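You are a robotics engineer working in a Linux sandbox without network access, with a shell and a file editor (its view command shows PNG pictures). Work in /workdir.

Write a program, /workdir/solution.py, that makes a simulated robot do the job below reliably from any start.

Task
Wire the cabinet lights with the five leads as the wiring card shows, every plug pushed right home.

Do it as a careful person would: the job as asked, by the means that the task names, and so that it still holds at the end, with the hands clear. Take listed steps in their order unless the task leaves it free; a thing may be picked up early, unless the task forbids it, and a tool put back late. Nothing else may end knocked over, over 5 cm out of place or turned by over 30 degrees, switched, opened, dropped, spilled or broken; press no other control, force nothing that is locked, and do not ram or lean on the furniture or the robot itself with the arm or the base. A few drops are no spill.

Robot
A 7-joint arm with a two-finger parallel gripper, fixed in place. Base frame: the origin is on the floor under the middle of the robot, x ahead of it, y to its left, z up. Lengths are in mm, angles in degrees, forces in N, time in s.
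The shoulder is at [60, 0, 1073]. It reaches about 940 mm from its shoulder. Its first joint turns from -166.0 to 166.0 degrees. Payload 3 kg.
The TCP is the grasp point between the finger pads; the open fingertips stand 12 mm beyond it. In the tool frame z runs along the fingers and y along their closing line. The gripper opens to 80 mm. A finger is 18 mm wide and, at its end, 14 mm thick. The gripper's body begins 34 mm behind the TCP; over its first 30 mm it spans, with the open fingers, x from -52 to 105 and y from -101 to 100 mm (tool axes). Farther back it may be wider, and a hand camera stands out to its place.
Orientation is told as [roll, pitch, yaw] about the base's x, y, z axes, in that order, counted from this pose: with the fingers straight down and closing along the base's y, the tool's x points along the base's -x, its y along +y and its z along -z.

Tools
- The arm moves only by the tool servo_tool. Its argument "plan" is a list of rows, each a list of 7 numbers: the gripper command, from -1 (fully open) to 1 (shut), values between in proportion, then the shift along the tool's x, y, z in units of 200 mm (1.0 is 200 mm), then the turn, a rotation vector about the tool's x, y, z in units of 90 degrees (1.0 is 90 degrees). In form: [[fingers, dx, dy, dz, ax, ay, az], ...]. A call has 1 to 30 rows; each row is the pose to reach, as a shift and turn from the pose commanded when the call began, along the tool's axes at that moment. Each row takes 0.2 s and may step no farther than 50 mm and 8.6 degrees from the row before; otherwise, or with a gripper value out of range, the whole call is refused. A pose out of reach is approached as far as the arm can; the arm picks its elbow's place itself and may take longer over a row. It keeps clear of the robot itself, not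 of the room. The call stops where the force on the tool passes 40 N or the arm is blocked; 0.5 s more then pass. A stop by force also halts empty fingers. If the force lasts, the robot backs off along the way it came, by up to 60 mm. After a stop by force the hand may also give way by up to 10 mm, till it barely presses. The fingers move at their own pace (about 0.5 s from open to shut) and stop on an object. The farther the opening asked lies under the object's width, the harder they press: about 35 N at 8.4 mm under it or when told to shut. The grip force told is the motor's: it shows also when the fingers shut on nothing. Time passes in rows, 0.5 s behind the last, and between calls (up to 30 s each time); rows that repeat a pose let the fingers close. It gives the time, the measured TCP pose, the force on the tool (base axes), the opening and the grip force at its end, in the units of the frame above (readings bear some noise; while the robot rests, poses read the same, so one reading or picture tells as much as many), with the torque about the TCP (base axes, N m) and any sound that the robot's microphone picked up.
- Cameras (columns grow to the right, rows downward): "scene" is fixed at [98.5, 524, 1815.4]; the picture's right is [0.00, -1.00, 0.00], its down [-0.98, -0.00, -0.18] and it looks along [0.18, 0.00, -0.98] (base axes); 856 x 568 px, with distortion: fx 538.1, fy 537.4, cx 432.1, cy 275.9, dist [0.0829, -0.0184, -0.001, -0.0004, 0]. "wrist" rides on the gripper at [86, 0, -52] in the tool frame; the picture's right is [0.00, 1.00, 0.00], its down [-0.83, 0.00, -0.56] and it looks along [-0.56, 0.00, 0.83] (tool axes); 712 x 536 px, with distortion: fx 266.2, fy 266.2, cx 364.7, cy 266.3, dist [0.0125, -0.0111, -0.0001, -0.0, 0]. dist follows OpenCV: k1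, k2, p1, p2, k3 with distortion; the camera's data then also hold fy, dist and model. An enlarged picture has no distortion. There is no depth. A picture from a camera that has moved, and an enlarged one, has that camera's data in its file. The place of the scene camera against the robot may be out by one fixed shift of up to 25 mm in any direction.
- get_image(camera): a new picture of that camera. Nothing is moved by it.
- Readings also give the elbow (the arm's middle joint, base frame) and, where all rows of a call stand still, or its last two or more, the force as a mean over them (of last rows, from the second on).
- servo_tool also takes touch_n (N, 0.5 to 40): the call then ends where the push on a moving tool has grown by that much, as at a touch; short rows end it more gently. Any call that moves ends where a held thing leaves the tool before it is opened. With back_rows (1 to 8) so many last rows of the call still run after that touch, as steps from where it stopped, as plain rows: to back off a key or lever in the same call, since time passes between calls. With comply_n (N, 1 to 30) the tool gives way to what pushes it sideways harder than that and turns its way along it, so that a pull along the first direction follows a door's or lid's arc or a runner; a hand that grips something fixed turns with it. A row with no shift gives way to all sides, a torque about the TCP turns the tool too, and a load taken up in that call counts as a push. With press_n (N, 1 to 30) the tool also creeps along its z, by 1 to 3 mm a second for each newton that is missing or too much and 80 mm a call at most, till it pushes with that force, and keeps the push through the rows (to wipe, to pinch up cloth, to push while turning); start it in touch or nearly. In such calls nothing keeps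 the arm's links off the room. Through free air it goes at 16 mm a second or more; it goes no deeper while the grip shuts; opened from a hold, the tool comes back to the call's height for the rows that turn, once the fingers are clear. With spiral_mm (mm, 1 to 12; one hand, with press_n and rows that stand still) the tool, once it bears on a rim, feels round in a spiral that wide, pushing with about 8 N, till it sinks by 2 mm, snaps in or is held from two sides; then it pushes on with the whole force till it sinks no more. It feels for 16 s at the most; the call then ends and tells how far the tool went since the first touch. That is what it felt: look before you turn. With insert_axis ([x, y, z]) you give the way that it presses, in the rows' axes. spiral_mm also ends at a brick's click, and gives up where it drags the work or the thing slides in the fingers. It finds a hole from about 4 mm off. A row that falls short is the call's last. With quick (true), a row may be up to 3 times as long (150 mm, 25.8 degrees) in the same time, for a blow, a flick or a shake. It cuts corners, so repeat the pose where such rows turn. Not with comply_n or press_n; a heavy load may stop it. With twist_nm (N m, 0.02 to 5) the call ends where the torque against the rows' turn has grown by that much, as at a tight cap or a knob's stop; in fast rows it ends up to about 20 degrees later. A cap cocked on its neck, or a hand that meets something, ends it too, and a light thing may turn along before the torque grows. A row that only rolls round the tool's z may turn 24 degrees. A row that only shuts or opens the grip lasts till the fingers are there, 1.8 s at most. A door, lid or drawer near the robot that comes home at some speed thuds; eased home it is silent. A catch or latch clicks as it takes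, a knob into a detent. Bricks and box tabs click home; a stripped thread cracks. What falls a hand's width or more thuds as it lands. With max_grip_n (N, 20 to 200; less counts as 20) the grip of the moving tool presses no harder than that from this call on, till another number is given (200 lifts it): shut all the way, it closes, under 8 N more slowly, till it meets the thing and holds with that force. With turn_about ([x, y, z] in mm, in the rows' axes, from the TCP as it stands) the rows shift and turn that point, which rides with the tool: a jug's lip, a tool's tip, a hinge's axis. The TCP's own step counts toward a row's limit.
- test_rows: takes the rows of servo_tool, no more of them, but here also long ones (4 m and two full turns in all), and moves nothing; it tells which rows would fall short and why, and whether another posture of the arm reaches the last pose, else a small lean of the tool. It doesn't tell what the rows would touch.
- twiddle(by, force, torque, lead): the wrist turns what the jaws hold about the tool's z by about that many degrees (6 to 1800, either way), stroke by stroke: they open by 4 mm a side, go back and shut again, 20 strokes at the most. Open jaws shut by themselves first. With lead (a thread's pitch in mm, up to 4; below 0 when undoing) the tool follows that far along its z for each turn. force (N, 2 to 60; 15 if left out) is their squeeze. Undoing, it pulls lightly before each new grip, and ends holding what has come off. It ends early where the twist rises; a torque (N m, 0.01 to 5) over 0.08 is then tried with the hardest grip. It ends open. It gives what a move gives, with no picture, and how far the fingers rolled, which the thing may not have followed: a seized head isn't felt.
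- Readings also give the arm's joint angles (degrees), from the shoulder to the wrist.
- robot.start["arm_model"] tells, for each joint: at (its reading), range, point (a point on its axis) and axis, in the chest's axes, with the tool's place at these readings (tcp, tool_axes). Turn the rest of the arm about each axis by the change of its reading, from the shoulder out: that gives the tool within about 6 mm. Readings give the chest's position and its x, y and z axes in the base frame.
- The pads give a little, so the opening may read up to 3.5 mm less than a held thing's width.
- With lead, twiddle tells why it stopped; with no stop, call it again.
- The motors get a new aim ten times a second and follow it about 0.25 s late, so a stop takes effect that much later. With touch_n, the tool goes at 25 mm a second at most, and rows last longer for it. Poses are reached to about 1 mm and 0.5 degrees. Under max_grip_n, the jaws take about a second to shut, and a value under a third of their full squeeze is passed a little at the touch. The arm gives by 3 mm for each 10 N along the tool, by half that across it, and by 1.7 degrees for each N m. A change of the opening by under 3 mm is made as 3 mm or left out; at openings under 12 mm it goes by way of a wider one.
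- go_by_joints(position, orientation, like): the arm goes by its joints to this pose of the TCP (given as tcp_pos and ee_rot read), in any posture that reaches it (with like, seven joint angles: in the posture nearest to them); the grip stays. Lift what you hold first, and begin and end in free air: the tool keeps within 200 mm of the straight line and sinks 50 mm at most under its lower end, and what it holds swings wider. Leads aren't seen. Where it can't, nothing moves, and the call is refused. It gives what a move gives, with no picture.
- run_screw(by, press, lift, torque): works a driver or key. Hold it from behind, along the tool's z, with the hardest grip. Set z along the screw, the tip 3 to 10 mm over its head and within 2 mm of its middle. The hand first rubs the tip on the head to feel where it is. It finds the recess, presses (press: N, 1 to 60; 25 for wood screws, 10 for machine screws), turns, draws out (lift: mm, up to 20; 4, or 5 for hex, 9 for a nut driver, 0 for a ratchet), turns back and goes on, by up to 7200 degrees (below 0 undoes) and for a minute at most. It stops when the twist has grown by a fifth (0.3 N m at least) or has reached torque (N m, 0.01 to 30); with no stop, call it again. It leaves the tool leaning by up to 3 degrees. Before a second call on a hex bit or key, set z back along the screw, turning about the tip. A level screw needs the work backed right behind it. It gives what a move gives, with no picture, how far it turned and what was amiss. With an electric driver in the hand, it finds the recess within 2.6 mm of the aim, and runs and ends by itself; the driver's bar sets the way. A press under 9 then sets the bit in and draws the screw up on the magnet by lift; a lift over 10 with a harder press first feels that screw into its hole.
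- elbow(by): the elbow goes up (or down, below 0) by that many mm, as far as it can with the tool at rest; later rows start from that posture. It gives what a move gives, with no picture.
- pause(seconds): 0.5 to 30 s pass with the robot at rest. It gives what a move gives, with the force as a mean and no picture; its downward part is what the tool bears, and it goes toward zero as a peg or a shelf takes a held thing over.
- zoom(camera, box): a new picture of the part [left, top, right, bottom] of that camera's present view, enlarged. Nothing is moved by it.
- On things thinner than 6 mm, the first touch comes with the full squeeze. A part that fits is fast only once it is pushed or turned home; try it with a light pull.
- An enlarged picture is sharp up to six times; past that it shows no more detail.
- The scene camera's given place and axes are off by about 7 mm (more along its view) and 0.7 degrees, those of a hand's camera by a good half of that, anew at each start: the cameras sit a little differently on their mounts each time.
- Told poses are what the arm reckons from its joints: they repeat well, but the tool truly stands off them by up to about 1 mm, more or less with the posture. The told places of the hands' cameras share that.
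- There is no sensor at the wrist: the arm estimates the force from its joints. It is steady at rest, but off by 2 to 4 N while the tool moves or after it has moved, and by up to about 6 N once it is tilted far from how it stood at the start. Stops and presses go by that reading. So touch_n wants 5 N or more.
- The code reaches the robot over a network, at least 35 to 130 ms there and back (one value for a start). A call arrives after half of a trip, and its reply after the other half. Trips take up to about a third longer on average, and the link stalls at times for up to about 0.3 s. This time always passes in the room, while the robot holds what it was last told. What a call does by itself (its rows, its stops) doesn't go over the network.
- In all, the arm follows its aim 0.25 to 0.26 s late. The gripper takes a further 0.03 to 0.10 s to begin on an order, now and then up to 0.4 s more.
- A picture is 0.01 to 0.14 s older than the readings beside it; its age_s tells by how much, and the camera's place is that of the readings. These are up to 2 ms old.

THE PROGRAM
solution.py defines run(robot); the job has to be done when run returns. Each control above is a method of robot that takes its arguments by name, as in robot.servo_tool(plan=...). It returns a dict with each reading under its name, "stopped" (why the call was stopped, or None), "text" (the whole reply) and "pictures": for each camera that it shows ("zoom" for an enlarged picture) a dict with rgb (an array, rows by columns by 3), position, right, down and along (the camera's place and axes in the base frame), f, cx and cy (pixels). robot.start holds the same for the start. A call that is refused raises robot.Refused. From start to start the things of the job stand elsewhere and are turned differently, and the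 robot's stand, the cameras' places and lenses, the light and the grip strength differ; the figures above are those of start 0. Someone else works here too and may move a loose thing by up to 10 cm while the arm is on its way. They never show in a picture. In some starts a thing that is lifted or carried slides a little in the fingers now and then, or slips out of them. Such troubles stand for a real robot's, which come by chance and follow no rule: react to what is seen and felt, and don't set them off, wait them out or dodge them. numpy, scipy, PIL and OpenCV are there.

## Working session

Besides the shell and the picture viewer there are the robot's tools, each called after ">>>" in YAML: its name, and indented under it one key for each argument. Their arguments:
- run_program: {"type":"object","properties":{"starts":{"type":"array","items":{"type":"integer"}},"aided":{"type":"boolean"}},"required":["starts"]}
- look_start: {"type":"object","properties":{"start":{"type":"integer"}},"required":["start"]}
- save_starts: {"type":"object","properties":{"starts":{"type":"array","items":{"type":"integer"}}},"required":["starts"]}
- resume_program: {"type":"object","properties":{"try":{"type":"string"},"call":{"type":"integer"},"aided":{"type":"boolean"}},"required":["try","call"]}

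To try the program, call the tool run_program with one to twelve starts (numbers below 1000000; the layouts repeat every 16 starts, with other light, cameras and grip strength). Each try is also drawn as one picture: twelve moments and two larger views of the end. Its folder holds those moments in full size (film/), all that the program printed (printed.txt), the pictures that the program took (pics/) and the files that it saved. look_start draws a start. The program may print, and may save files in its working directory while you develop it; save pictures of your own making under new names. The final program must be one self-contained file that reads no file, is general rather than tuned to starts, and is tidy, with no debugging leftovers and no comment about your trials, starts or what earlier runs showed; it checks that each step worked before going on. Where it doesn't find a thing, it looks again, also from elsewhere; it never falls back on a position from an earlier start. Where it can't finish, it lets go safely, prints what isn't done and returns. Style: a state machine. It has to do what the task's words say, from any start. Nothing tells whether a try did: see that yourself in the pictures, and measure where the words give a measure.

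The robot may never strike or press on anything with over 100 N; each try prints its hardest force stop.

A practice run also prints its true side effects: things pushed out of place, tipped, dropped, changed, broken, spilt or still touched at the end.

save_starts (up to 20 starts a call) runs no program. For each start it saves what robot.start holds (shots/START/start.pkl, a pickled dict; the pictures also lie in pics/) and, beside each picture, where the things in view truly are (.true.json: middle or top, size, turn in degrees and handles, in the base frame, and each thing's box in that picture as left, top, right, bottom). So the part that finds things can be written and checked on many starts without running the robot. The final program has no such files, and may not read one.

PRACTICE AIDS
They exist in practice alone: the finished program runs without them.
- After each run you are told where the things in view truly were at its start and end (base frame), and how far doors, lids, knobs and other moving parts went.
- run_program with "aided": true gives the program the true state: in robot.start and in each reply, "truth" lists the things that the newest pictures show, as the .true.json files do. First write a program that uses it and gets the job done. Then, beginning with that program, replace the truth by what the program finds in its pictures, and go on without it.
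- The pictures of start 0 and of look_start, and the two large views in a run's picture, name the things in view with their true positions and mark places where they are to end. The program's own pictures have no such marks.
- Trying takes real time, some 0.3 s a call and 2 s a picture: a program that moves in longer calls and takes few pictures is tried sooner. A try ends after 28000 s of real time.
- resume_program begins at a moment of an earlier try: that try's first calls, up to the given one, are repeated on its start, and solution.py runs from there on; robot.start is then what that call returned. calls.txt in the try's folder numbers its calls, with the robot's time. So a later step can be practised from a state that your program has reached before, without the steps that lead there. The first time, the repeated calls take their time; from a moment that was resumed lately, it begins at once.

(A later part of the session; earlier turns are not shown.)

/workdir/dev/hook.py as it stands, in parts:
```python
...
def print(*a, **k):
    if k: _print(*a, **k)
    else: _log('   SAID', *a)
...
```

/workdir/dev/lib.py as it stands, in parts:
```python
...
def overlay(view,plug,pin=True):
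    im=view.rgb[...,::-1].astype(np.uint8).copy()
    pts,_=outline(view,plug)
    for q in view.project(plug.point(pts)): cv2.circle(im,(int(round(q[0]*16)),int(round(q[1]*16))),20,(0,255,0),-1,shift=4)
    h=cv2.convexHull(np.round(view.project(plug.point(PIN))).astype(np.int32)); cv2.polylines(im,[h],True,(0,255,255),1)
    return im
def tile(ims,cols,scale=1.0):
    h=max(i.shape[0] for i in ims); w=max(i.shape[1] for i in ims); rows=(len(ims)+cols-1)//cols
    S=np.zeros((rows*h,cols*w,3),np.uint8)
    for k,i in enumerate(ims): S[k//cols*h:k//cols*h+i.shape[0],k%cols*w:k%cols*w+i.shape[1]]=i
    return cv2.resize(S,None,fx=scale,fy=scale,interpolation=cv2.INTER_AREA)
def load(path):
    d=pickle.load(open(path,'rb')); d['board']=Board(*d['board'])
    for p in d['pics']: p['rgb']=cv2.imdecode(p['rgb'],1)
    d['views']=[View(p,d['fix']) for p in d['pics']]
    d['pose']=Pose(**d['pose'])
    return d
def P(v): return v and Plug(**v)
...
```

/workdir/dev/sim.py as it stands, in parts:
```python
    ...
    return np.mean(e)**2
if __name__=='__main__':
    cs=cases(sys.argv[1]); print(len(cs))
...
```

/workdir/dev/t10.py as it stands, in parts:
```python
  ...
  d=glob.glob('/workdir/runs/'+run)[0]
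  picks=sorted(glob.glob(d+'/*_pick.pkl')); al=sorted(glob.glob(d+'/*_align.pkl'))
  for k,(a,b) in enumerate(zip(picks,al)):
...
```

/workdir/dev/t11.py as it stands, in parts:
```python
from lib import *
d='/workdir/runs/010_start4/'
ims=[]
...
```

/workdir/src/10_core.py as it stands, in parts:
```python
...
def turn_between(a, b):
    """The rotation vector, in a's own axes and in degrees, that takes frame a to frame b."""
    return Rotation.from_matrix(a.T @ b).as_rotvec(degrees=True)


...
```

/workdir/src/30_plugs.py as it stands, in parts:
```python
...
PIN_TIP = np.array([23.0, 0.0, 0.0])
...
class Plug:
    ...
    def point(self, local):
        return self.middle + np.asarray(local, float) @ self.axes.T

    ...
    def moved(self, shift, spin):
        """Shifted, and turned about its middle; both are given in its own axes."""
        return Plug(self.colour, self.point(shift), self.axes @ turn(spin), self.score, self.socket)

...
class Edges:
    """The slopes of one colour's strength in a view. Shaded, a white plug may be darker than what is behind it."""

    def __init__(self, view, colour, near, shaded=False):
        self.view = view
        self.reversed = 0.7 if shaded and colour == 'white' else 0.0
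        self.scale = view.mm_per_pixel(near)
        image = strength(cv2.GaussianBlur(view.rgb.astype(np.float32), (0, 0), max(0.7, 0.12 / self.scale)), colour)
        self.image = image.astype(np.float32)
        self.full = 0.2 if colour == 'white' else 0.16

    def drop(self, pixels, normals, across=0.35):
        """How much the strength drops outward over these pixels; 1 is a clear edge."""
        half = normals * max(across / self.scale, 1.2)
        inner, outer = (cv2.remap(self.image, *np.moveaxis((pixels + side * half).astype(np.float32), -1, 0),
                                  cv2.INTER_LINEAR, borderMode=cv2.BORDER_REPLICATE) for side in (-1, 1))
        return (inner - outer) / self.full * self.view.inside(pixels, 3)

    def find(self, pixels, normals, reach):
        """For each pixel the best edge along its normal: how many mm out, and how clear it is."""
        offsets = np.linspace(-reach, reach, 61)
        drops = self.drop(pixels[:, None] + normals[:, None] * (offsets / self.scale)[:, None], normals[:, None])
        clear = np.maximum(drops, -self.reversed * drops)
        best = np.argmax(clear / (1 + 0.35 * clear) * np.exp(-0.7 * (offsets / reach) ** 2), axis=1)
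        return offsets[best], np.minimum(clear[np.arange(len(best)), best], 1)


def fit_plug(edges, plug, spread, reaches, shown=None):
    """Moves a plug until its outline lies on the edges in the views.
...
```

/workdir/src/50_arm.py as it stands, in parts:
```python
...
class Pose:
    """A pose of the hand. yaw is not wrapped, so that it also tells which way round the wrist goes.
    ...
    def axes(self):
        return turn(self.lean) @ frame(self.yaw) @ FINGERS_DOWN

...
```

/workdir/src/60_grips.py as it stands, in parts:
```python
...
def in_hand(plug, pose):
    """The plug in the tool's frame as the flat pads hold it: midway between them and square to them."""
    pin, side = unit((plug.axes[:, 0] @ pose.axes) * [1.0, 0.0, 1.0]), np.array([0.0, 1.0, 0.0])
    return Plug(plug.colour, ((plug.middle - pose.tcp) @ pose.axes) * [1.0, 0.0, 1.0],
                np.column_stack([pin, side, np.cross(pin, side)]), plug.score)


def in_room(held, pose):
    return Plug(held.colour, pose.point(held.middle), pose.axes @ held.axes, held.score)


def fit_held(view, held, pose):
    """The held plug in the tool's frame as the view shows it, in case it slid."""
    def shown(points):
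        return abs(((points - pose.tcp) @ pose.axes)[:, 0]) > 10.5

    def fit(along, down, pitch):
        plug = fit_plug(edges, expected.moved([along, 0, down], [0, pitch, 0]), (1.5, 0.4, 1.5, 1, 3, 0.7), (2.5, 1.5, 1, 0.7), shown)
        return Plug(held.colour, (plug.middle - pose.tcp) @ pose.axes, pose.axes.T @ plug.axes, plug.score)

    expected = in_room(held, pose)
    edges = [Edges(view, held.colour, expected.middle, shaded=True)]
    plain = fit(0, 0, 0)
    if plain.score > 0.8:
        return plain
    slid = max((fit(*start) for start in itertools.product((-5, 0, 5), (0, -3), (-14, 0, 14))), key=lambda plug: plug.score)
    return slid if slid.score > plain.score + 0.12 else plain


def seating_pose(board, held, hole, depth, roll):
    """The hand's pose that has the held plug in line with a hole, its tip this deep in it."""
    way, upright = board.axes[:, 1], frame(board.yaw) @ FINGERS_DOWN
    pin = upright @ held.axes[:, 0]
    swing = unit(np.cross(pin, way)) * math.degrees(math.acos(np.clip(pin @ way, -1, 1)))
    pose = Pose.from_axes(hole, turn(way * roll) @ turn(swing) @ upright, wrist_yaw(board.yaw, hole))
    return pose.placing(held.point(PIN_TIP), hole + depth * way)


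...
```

View /workdir/dev/a.png

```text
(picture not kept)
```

```bash
cd /workdir && for r in 13 7 8; do echo == $r; grep -h -B4 -A9 "MISSED\|NOCLICK" runs/010_start$r/log.txt | grep -v "^#\|lead c\|^--" | cut -c1-190; done; ls runs/009_start0/*align* | head -3
```

```text
== 13
   held [-0.7, 0.0, 8.5] tip[-23.7, 0.0, 9.1] rot[0.0, 1.0, 0.0] s1.00 seen [-0.7, -0.1, 8.6] tip[-23.7, -0.2, 8.8] rot[0.0, 1.0, -0.0] s0.98
   width 13.3 F [0.9, 0.2, 1.9] roll 0 hole [-0.2, 0.0, -0.2]
      #33 stopped=stopped in row 6: touch heard=None F=[0.7, -0.3, -0.5] w=13.3
   depth -16.1 False F [0.7, 2.5, -0.9] MISSED 
   held [-0.7, -0.1, 8.6] tip[-23.7, -0.2, 8.8] rot[0.0, 1.0, -0.0] s0.98 seen [-0.8, -0.2, 8.6] tip[-23.7, -0.3, 8.8] rot[0.0, 0.0, -0.0] s0.97
   width 13.3 F [0.7, 2.5, -0.9] roll 0 hole [0.0, -0.0, -0.0]
      #37 stopped=stopped in row 8: touch heard=None F=[1.2, -1.9, -0.5] w=13.1
   depth 4.1 False F [2.2, -0.5, -0.5]  
      #38 stopped=stopped in row 10: touch heard=snap F=[-3.4, -5.3, 2.0] w=13.1
   depth 10.0 True F [2.1, -2.0, 0.8]  
   held [-0.4, 0.0, 9.2] tip[-23.4, 0.0, 9.7] rot[0.0, 1.0, 0.0] s1.00 seen [0.0, -0.1, 9.7] tip[-23.0, -0.2, 10.0] rot[-0.0, 1.0, -0.0] s0.95
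   width 13.3 F [1.3, 1.0, 0.7] roll 0 hole [-0.1, -0.0, 0.1]
      #233 stopped=stopped in row 6: touch heard=None F=[-0.1, -0.4, 2.1] w=13.1
   depth -16.4 False F [0.9, 0.6, -0.7] MISSED 
   held [0.0, -0.1, 9.7] tip[-23.0, -0.2, 10.0] rot[-0.0, 1.0, -0.0] s0.95 seen [0.1, -0.2, 9.7] tip[-22.9, -0.3, 9.8] rot[-0.0, 0.0, -0.0] s0.96
   width 13.1 F [0.9, 0.6, -0.7] roll 0 hole [-0.2, 0.0, -0.1]
   depth 3.6 False F [-0.5, -9.4, 2.6]  
      #238 stopped=None heard=snap F=[-25.0, -19.2, 7.3] w=13.6
   depth 12.1 True F [3.6, -1.9, -1.0]  
== 7
   held [-0.7, 0.0, 8.6] tip[-23.7, 0.0, 8.6] rot[0.0, -0.0, 0.0] s1.00 seen [-0.8, 0.1, 8.2] tip[-23.8, -0.0, 8.1] rot[-0.0, -0.0, -0.0] s0.95
   width 13.0 F [1.4, 1.0, 2.0] roll 0 hole [0.0, 0.0, -0.4]
      #32 stopped=stopped in row 6: touch heard=None F=[2.2, -0.2, 4.3] w=13.0
   depth -16.4 False F [1.4, 1.3, 1.8] MISSED 
   held [-0.8, 0.1, 8.2] tip[-23.8, -0.0, 8.1] rot[-0.0, -0.0, -0.0] s0.95 seen [-0.8, 0.1, 8.2] tip[-23.8, 0.0, 8.0] rot[0.0, -0.0, -0.0] s0.96
   width 13.0 F [1.4, 1.3, 1.8] roll 0 hole [-0.1, 0.0, 0.1]
      #36 stopped=stopped in row 8: touch heard=None F=[0.3, -0.9, 1.4] w=13.0
   depth 2.9 False F [0.8, -0.4, 1.4]  
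      #37 stopped=stopped in row 12: touch heard=snap F=[-2.2, -1.6, 3.0] w=13.0
   depth 9.7 True F [0.9, 0.9, 1.2]  
   depth 5.9 False F [-1.1, 0.2, 2.1]  
      #206 stopped=stopped in row 8: touch heard=None F=[-0.3, 0.4, 1.9] w=13.0
   depth 6.2 False F [-0.7, 0.4, 1.4]  NOCLICK
   gap splitter C inf
   step w[319.7, -41.4, -26.0] h101 d-0 s0.91 -> splitter C [] c0.9
   plug w[320.1, -43.4, -24.3] h99 d5 s0.96
   held [-0.5, -0.0, 9.7] tip[-23.5, 0.0, 10.2] rot[0.0, 1.0, 0.0] s0.97 seen [0.4, 0.1, 9.7] tip[-22.6, 0.0, 8.8] rot[0.0, -2.0, -0.0] s1.00
   width 13.0 F [0.2, -0.4, 1.5] roll 0 hole [0.0, -0.0, 0.3]
      #248 stopped=stopped in row 5: touch heard=None F=[-0.6, 0.1, 0.2] w=13.0
   depth -16.4 False F [-0.4, -0.0, -0.4] MISSED 
   held [0.4, 0.1, 9.7] tip[-22.6, 0.0, 8.8] rot[0.0, -2.0, -0.0] s1.00 seen [0.2, 0.1, 9.9] tip[-22.7, -0.0, 8.7] rot[0.0, -3.0, -0.0] s1.00
   width 13.0 F [-0.4, -0.0, -0.4] roll 0 hole [0.2, -0.0, 0.2]
      #252 stopped=stopped in row 5: touch heard=None F=[0.5, -0.7, 1.4] w=13.0
      #253 stopped=stopped in row 3: it sank and bears again, or is held from two sides heard=snap F=[-0.4, -0.9, 1.1] w=13.0
   depth 9.1 True F [0.4, -0.9, 1.1]  
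      #254 stopped=stopped in row 8: touch heard=None F=[-3.9, -2.0, 2.4] w=13.0
== 8
   depth 6.1 False F [-0.2, 0.4, 0.3]  
      #96 stopped=stopped in row 8: touch heard=None F=[-1.2, -0.4, -1.2] w=12.9
   depth 6.2 False F [0.8, -0.8, -0.4]  NOCLICK
   gap splitter B inf
   TUG white [[344.0, -98.0, 0.0], [374.0, -158.0, 0.0]] c3.0
   held [-0.5, -0.0, 9.5] tip[-23.5, 0.0, 9.7] rot[0.0, 0.0, 0.0] s1.00 seen [0.0, -0.0, 9.7] tip[-23.0, -0.0, 9.6] rot[0.0, -0.0, -0.0] s1.00
   width 13.1 F [-0.3, -0.8, 1.5] roll 0 hole [0.2, 0.0, -0.8]
      #256 stopped=stopped in row 6: touch heard=None F=[0.1, 1.8, 2.6] w=12.9
   depth -16.1 False F [-0.2, 0.8, -0.3] MISSED 
   held [0.0, -0.0, 9.7] tip[-23.0, -0.0, 9.6] rot[0.0, -0.0, -0.0] s1.00 seen [0.1, -0.1, 9.6] tip[-22.9, -0.1, 9.3] rot[0.0, -1.0, -0.0] s1.00
   width 12.9 F [-0.2, 0.8, -0.3] roll 0 hole [0.2, 0.0, -0.6]
      #260 stopped=stopped in row 7: touch heard=None F=[0.2, 0.9, 1.8] w=12.9
   depth 2.0 False F [-0.5, 0.8, 1.8]  
      #261 stopped=stopped in row 12: touch heard=snap F=[-3.7, -1.6, 3.6] w=12.9
   depth 9.5 True F [-1.3, -2.5, 1.1]  
runs/009_start0/0029_align.pkl
runs/009_start0/0049_align.pkl
runs/009_start0/0069_align.pkl
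```

```bash
cd /workdir && grep -h "held \[" runs/010_*/log.txt runs/009_*/log.txt | awk '{print}' | grep -v "rot\[-\?0.0, -\?[0-3].0, -\?0.0\] s[01]\.[0-9]*$" | cut -c1-170; cd dev; cat > held_set.py <<'EOF'
from lib import *
def cases(pattern='0[01][0-9]_*'):
    for d in sorted(glob.glob('/workdir/runs/'+pattern)):
        fs=sorted(glob.glob(d+'/*.pkl')); plug=pose=None
        for f in fs:
            try:
                if f.endswith('approach.pkl'): plug=P(pickle.load(open(f,'rb'))['plug'])
                if f.endswith('pick.pkl'): pose=Pose(**pickle.load(open(f,'rb'))['pose'])
                if f.endswith('align.pkl') and plug and pose:
                    s=load(f)
                    if s['views']: yield f[14:],s,in_hand(plug,pose)
            except Exception as e: print('skip',f,repr(e)[:80])
if __name__=='__main__':
    for n,s,h in cases():
        v=s['views'][0]; e=[Edges(v,h.colour,in_room(h,s['pose']).middle,shaded=True)]
        shown=lambda p: abs(((p-s['pose'].tcp)@s['pose'].axes)[:,0])>10.5
        p=fit_plug(e,in_room(h,s['pose']),(1.5,0.4,1.5,1,3,0.7),(2.5,1.5,1,0.7),shown)
        if p.score<0.9: print(n,h.colour,round(p.score,2))
EOF
python3 held_set.py
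```

```text
   held [-1.0, 0.0, 9.1] tip[-24.0, 0.0, 9.7] rot[0.0, 1.0, 0.0] s1.00 seen [-5.6, 0.1, 9.4] tip[-27.7, 0.1, 15.7] rot[0.0, 16.0, -0.0] s1.00
   held [-1.4, -0.0, 10.3] tip[-24.4, 0.0, 10.3] rot[0.0, -0.0, 0.0] s1.00 seen [-5.9, -0.0, 10.5] tip[-28.2, -0.0, 16.2] rot[0.0, 14.0, -0.0] s1.00
   held [-0.3, 0.0, 9.1] tip[-23.3, 0.0, 9.2] rot[0.0, 0.0, 0.0] s1.00 seen [-4.5, 0.0, 9.7] tip[-26.8, 0.0, 15.6] rot[0.0, 15.0, -0.0] s0.96
   held [-1.8, 0.0, 8.7] tip[-24.8, 0.0, 10.5] rot[0.0, 5.0, 0.0] s0.96 seen [-1.9, 0.1, 8.8] tip[-24.8, 0.1, 10.8] rot[-0.0, 5.0, 0.0] s0.91
   held [-0.3, -0.0, 9.2] tip[-23.3, 0.0, 8.8] rot[0.0, -1.0, 0.0] s0.96 seen [-4.7, -0.1, 9.5] tip[-27.1, -0.1, 14.9] rot[0.0, 14.0, -0.0] s0.95
009_start0/0049_align.pkl white 0.86
009_start0/0069_align.pkl white 0.76
009_start0/0086_align.pkl white 0.76
009_start0/0106_align.pkl white 0.49
009_start0/0126_align.pkl white 0.86
009_start0/0146_align.pkl white 0.86
009_start0/0180_align.pkl white 0.43
009_start0/0260_align.pkl red 0.88
009_start0/0278_align.pkl red 0.84
009_start14/0029_align.pkl white 0.47
009_start14/0081_align.pkl white 0.77
009_start14/0098_align.pkl white 0.72
009_start14/0115_align.pkl white 0.89
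009_start14/0135_align.pkl white 0.81
009_start14/0155_align.pkl white 0.75
009_start14/0175_align.pkl white 0.7
009_start14/0215_align.pkl white 0.57
009_start14/0238_align.pkl blue 0.61
009_start14/0313_align.pkl red 0.78
009_start14/0330_align.pkl red 0.74
009_start14/0350_align.pkl red 0.82
009_start8/0066_align.pkl white 0.85
009_start8/0124_align.pkl white 0.88
009_start8/0144_align.pkl white 0.85
010_start13/0056_align.pkl white 0.86
010_start13/0098_align.pkl white 0.84
010_start4/0115_align.pkl white 0.77
010_start4/0252_align.pkl white 0.77
010_start7/0056_align.pkl white 0.83
010_start7/0077_align.pkl white 0.84
010_start7/0203_align.pkl white 0.8
010_start8/0093_align.pkl white 0.8
010_start8/0127_align.pkl white 0.86
010_start8/0148_align.pkl white 0.85
```

```bash
cd /workdir && python3 - <<'EOF'
import re
p='src/60_grips.py'; s=open(p).read()
old=s[s.index("def fit_held("):s.index("def seating_pose(")]
new='''def fit_held(view, held, pose):
    """The held plug in the tool's frame as the view shows it, in case it slid."""
    def shown(points):
        x, y, z = ((points - pose.tcp) @ pose.axes).T
        return (abs(y) < 6.0) | (x > 10.5) | (z > 16.0)

    def fit(along, down, pitch):
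        plug = fit_plug(edges, expected.moved([along, 0, down], [0, pitch, 0]), (1.5, 0.4, 1.5, 1, 3, 0.7), (2.5, 1.5, 1, 0.7), shown)
        return Plug(held.colour, (plug.middle - pose.tcp) @ pose.axes, pose.axes.T @ plug.axes, plug.score)

    expected = in_room(held, pose)
    edges = [Edges(view, held.colour, expected.middle, shaded=True)]
    plain = fit(0, 0, 0)
    if plain.score > 0.85:
        return plain
    slid = max((fit(*start) for start in itertools.product((-6, -3, 0, 3, 6), (2, -1, -4), (-16, -8, 0, 8, 16))), key=lambda plug: plug.score)
    return slid if slid.score > plain.score + 0.12 else plain


'''
open(p,'w').write(s.replace(old,new))
p='src/30_plugs.py'; s=open(p).read()
s=s.replace("self.full = 0.2 if colour == 'white' else 0.16","self.full = 0.16 if colour != 'white' else 0.1 if shaded else 0.2")
open(p,'w').write(s)
EOF
cd dev; cat > t12.py <<'EOF'
from held_set import *
import multiprocessing as mp
rng=np.random.default_rng(0)
C=list(cases(sys.argv[1] if len(sys.argv)>1 else '010_*'))
def job(k):
    n,s,h=C[k]; v=s['views'][0]; rng=np.random.default_rng(k)
    t=time.time(); base=fit_held(v,h,s['pose']); 
    out=[f"{n} {h.colour[0]} s{base.score:.2f} d{np.round(base.point(PIN_TIP)-h.point(PIN_TIP),1)[[0,2]]} p{turn_between(h.axes,base.axes)[1]:.0f}"]
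    errs=[]
    for j in range(4):
        a,d,p=rng.uniform(-6,6),rng.uniform(-2,4),rng.uniform(-16,16)
        if j<2: a,d,p=a/2.5,d/2,p/2.5
        f=fit_held(v,h.moved([a,0,d],[0,p,0]),s['pose'])
        e=f.point(PIN_TIP)-base.point(PIN_TIP); pe=turn_between(base.axes,f.axes)[1]
        errs.append((abs(e[0]),abs(e[2]),abs(pe)))
        if abs(e[2])>1.0 or abs(pe)>4: out.append(f"   BAD by({a:.1f},{d:.1f},{p:.0f}) s{f.score:.2f} e({e[0]:.1f},{e[2]:.1f}) p{pe:.0f}")
    return out,errs,base.score,base.point(PIN_TIP)-h.point(PIN_TIP),time.time()-t
with mp.Pool(2) as pool: R=pool.map(job,range(len(C)))
for out,e,sc,d,t in R:
    if len(out)>1 or sc<0.85 or abs(d[2])>0.8: print('\n'.join(out))
E=np.concatenate([r[1] for r in R]); print(len(R),'err pct',np.round(np.percentile(E,[50,90,97],axis=0),2).tolist(),'t',np.mean([r[4] for r in R]))
EOF
OMP_NUM_THREADS=1 python3 t12.py
```

```text
010_start13/0098_align.pkl w s0.83 d[-0.1  0.2] p1
   BAD by(3.6,-1.0,12) s0.91 e(-1.4,10.3) p16
   BAD by(0.5,3.4,-1) s0.91 e(3.5,-1.1) p3
010_start4/0052_align.pkl r s1.00 d[-0.1 -0.1] p0
   BAD by(1.4,-2.0,13) s1.00 e(-3.4,0.4) p-5
010_start4/0115_align.pkl w s0.83 d[0.3 0.1] p-0
   BAD by(3.6,-0.9,6) s0.93 e(2.5,9.4) p19
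010_start4/0189_align.pkl b s0.99 d[-0.1  1.2] p1
   BAD by(-4.5,-0.1,8) s0.91 e(3.4,-0.4) p5
010_start4/0231_align.pkl w s0.97 d[0.3 0.1] p-1
   BAD by(-4.8,3.9,6) s0.91 e(3.6,-0.5) p5
010_start4/0252_align.pkl w s0.95 d[3.1 8.4] p18
   BAD by(1.3,0.8,3) s0.86 e(-3.1,-8.0) p-18
   BAD by(-2.0,0.9,6) s0.95 e(-1.1,-8.1) p-15
   BAD by(2.1,-0.8,6) s0.90 e(-3.6,-7.8) p-18
010_start7/0034_align.pkl w s0.99 d[-0.2 -0.4] p-0
   BAD by(-3.6,-0.7,7) s1.00 e(-2.2,0.2) p-4
010_start7/0056_align.pkl w s0.85 d[0.3 0.2] p-0
   BAD by(4.5,-1.5,8) s0.94 e(-0.6,12.1) p19
010_start7/0077_align.pkl w s0.88 d[-0.2 -0.3] p-0
   BAD by(-0.6,-1.0,-4) s0.87 e(2.6,-0.4) p4
   BAD by(-3.3,2.6,13) s0.79 e(3.9,-0.2) p7
010_start7/0098_align.pkl w s0.96 d[ 1.1 -1.2] p-3
010_start7/0140_align.pkl r s1.00 d[-0.2 -0.4] p0
   BAD by(4.5,3.7,1) s1.00 e(2.7,0.3) p7
010_start7/0161_align.pkl b s1.00 d[-0.2  0.1] p1
   BAD by(-1.3,0.3,-15) s1.00 e(-3.3,1.1) p-4
010_start7/0246_align.pkl w s1.00 d[ 0.8 -1.3] p-3
   BAD by(0.2,-0.5,-14) s0.95 e(-2.0,-0.4) p-6
010_start7/0250_align.pkl w s1.00 d[ 0.8 -1.3] p-3
010_start8/0030_align.pkl r s1.00 d[-0.2 -0.5] p0
   BAD by(-0.6,3.4,10) s1.00 e(2.4,-0.0) p5
010_start8/0072_align.pkl w s0.99 d[ 0.  -0.6] p-0
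   BAD by(5.8,-1.6,-10) s0.90 e(-4.2,0.3) p-8
   BAD by(-4.7,3.1,6) s0.96 e(3.1,-0.6) p4
010_start8/0093_align.pkl w s0.88 d[-0.1  0.1] p0
   BAD by(0.6,1.8,-6) s0.93 e(2.9,-0.2) p5
   BAD by(4.0,1.0,-2) s0.94 e(2.6,6.8) p16
010_start8/0127_align.pkl w s0.87 d[-0.2 -0.3] p-0
   BAD by(-4.2,-0.6,14) s0.93 e(0.5,10.1) p18
   BAD by(2.0,2.6,5) s0.92 e(3.5,-0.7) p5
010_start8/0169_align.pkl w s0.96 d[ 0.  -0.7] p-1
   BAD by(1.5,2.4,12) s0.99 e(3.2,-0.6) p5
010_start8/0211_align.pkl b s0.99 d[-0.7 -0.3] p1
   BAD by(-0.6,3.7,13) s1.00 e(2.4,0.1) p5
010_start8/0233_align.pkl w s0.90 d[0.2 0.1] p-1
   BAD by(2.3,-0.5,5) s0.94 e(-3.2,0.9) p-4
47 err pct [[0.99, 0.21, 1.55], [2.73, 0.66, 4.76], [3.44, 7.87, 15.78]] t 0.8083647565638765
```

```bash
cd /workdir/dev && cat > t13.py <<'EOF'
from held_set import *
ims=[]
want=['010_start4/0252','010_start13/0098','010_start7/0056','010_start7/0246','010_start4/0052','010_start4/0189']
for n,s,h in cases('010_*'):
    if n[:-10] in want:
        v=s['views'][0]; f=fit_held(v,h,s['pose'])
        a=overlay(v,in_room(f,s['pose']))[60:440,230:480]
        g=v.rgb[60:440,230:480,::-1].astype(np.float32); g=np.clip(g/np.percentile(g,97)*255,0,255).astype(np.uint8)
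        cv2.putText(a,n[4:-10],(5,20),0,0.6,(0,255,255),1)
        ims+= [g,a]
cv2.imwrite('a.png',tile(ims,6,1.25))
EOF
python3 t13.py
```

```text
(no output)
```

View /workdir/dev/a.png

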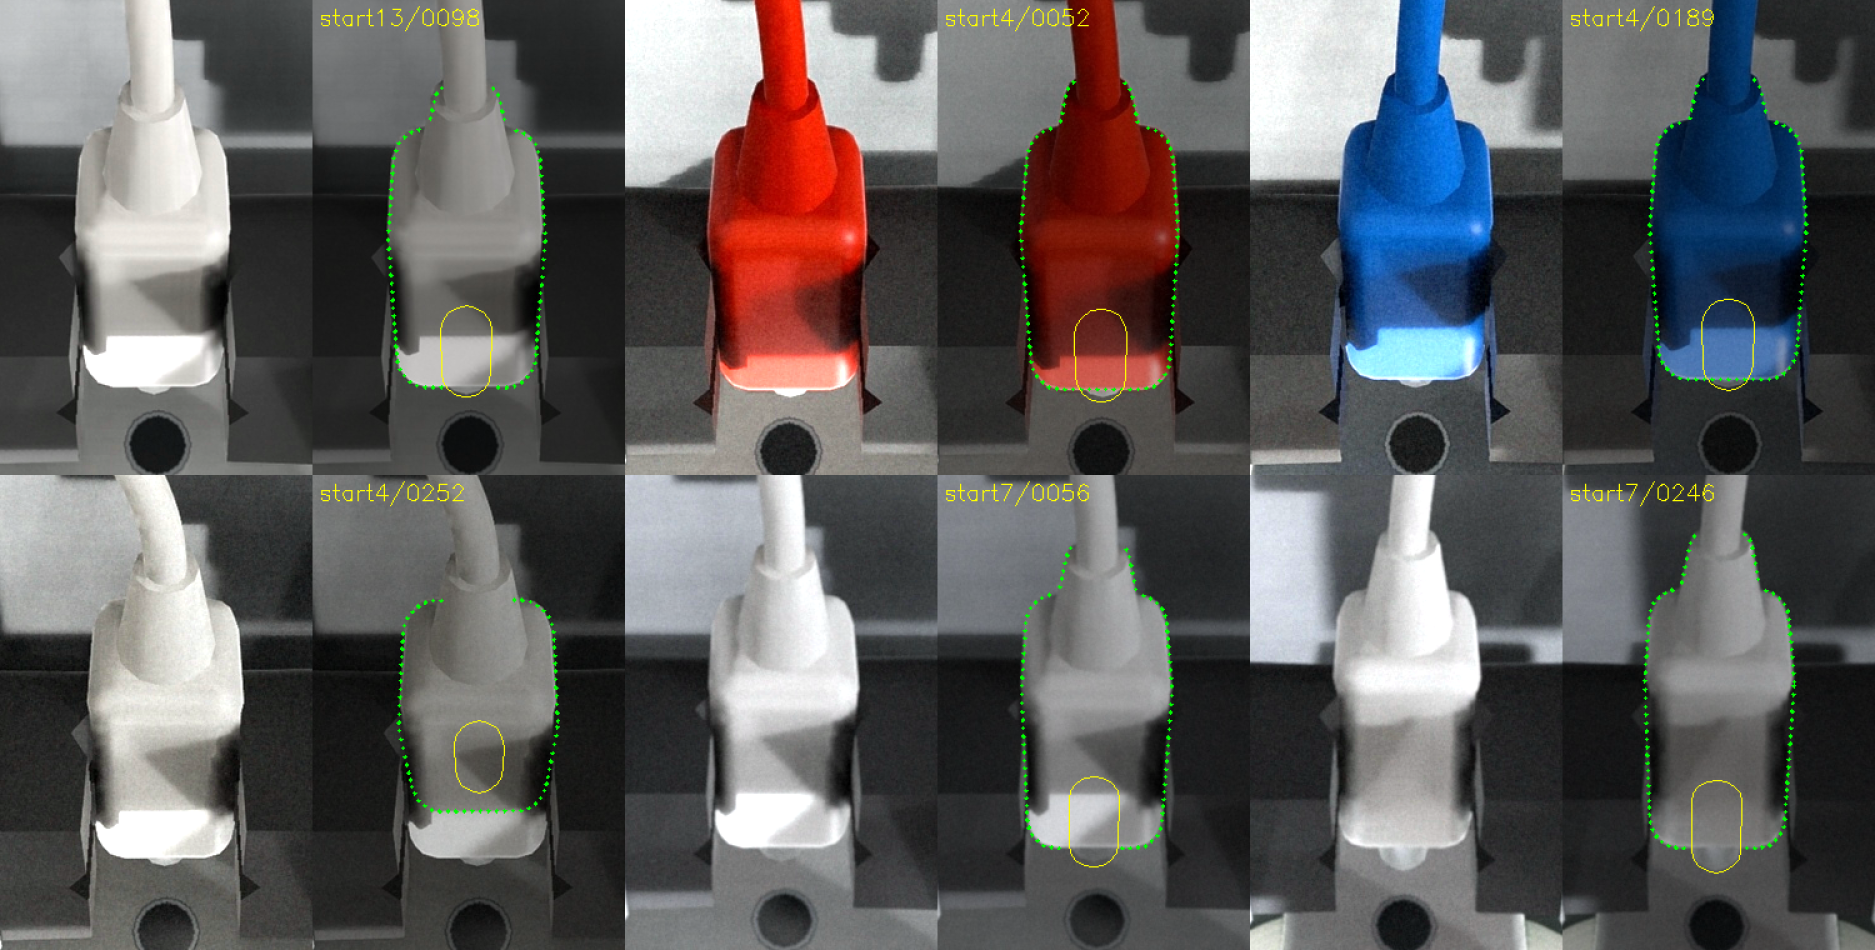

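```bash
cd /workdir && python3 - <<'EOF'
p='src/30_plugs.py'; s=open(p).read()
s=s.replace("""        clear = np.maximum(drops, -self.reversed * drops)
""","""        clear = np.maximum(drops, -self.reversed * (normals[:, 1:] < 0.5) * drops)
""")
s=s.replace('''Shaded, a white plug may be darker than what is behind it."""''','''Shaded, a white plug may be darker than the table at its tail."""''')
open(p,'w').write(s)
p='src/60_grips.py'; s=open(p).read()
s=s.replace("if plain.score > 0.85:","if plain.score > 0.8:")
open(p,'w').write(s)
EOF
cd dev; sed -i 's/if abs(e\[2\])>1.0 or abs(pe)>4/if abs(e[2])>1.2 or abs(pe)>8/' t12.py; OMP_NUM_THREADS=1 python3 t12.py; OMP_NUM_THREADS=1 python3 t12.py '009_*' | tail -40
```

```text
010_start13/0098_align.pkl w s0.83 d[-0.1  0.2] p1
010_start4/0115_align.pkl w s0.83 d[0.3 0.1] p-0
010_start4/0189_align.pkl b s0.99 d[-0.1  1.2] p1
010_start4/0252_align.pkl w s0.82 d[0.1 0.1] p-0
010_start7/0098_align.pkl w s0.96 d[ 1.1 -1.2] p-3
010_start7/0246_align.pkl w s1.00 d[ 0.8 -1.3] p-3
010_start7/0250_align.pkl w s1.00 d[ 0.8 -1.3] p-3
47 err pct [[0.98, 0.19, 1.53], [2.6, 0.57, 3.89], [3.42, 0.82, 5.24]] t 0.8375133402804111
009_start0/0069_align.pkl w s0.87 d[ 4.1 -0.9] p3
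009_start0/0106_align.pkl w s0.87 d[ 2.3 -0. ] p4
   BAD by(3.6,-1.0,12) s0.81 e(-5.4,4.2) p5
009_start0/0146_align.pkl w s0.93 d[-1.  -0.2] p-0
   BAD by(0.2,0.0,-2) s0.80 e(0.8,-1.3) p-3
   BAD by(-4.5,-1.7,11) s0.83 e(5.4,-4.6) p-8
009_start0/0163_align.pkl w s0.98 d[-0.6  1.5] p0
009_start0/0180_align.pkl w s0.93 d[-0.7  0.2] p-0
   BAD by(-0.3,-0.6,-8) s0.82 e(1.3,-3.0) p-8
009_start14/0029_align.pkl w s0.77 d[-2.5  3.2] p11
   BAD by(0.9,1.4,-2) s0.77 e(4.6,-3.5) p-4
   BAD by(-2.2,0.7,-5) s0.65 e(4.9,-6.6) p-16
   BAD by(2.6,0.1,-1) s0.71 e(-0.7,-2.3) p-10
   BAD by(5.7,2.7,11) s0.87 e(-3.7,6.2) p16
009_start14/0115_align.pkl w s0.92 d[-0.3 -0.3] p-2
   BAD by(-0.6,1.8,-7) s0.82 e(0.3,-4.8) p-6
009_start14/0313_align.pkl r s0.85 d[-1.5 -0.4] p-0
009_start14/0350_align.pkl r s0.83 d[-0.6  0. ] p-1
009_start8/0087_align.pkl b s1.00 d[-1.1 -0.9] p1
42 err pct [[1.08, 0.25, 1.64], [3.01, 0.76, 4.32], [4.35, 3.45, 7.64]] t 1.2556779157547724
```

```bash
cd /workdir/dev && cat > t13.py <<'EOF'
from held_set import *
ims=[]
want=sys.argv[2:]
for n,s,h in cases(sys.argv[1]):
    if n[:-10] in want:
        v=s['views'][0]; f=fit_held(v,h,s['pose'])
        a=overlay(v,in_room(f,s['pose']))[60:440,230:480]
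        g=overlay(v,in_room(h,s['pose']))[60:440,230:480]
        cv2.putText(a,n[4:-10],(5,20),0,0.6,(0,255,255),1)
        ims+= [g,a]
cv2.imwrite('a.png',tile(ims,6,1.25))
EOF
python3 t13.py '009_*' 009_start14/0029 009_start0/0106 009_start0/0146 009_start0/0180 009_start14/0115 009_start0/0069
```

```text
(no output)
```

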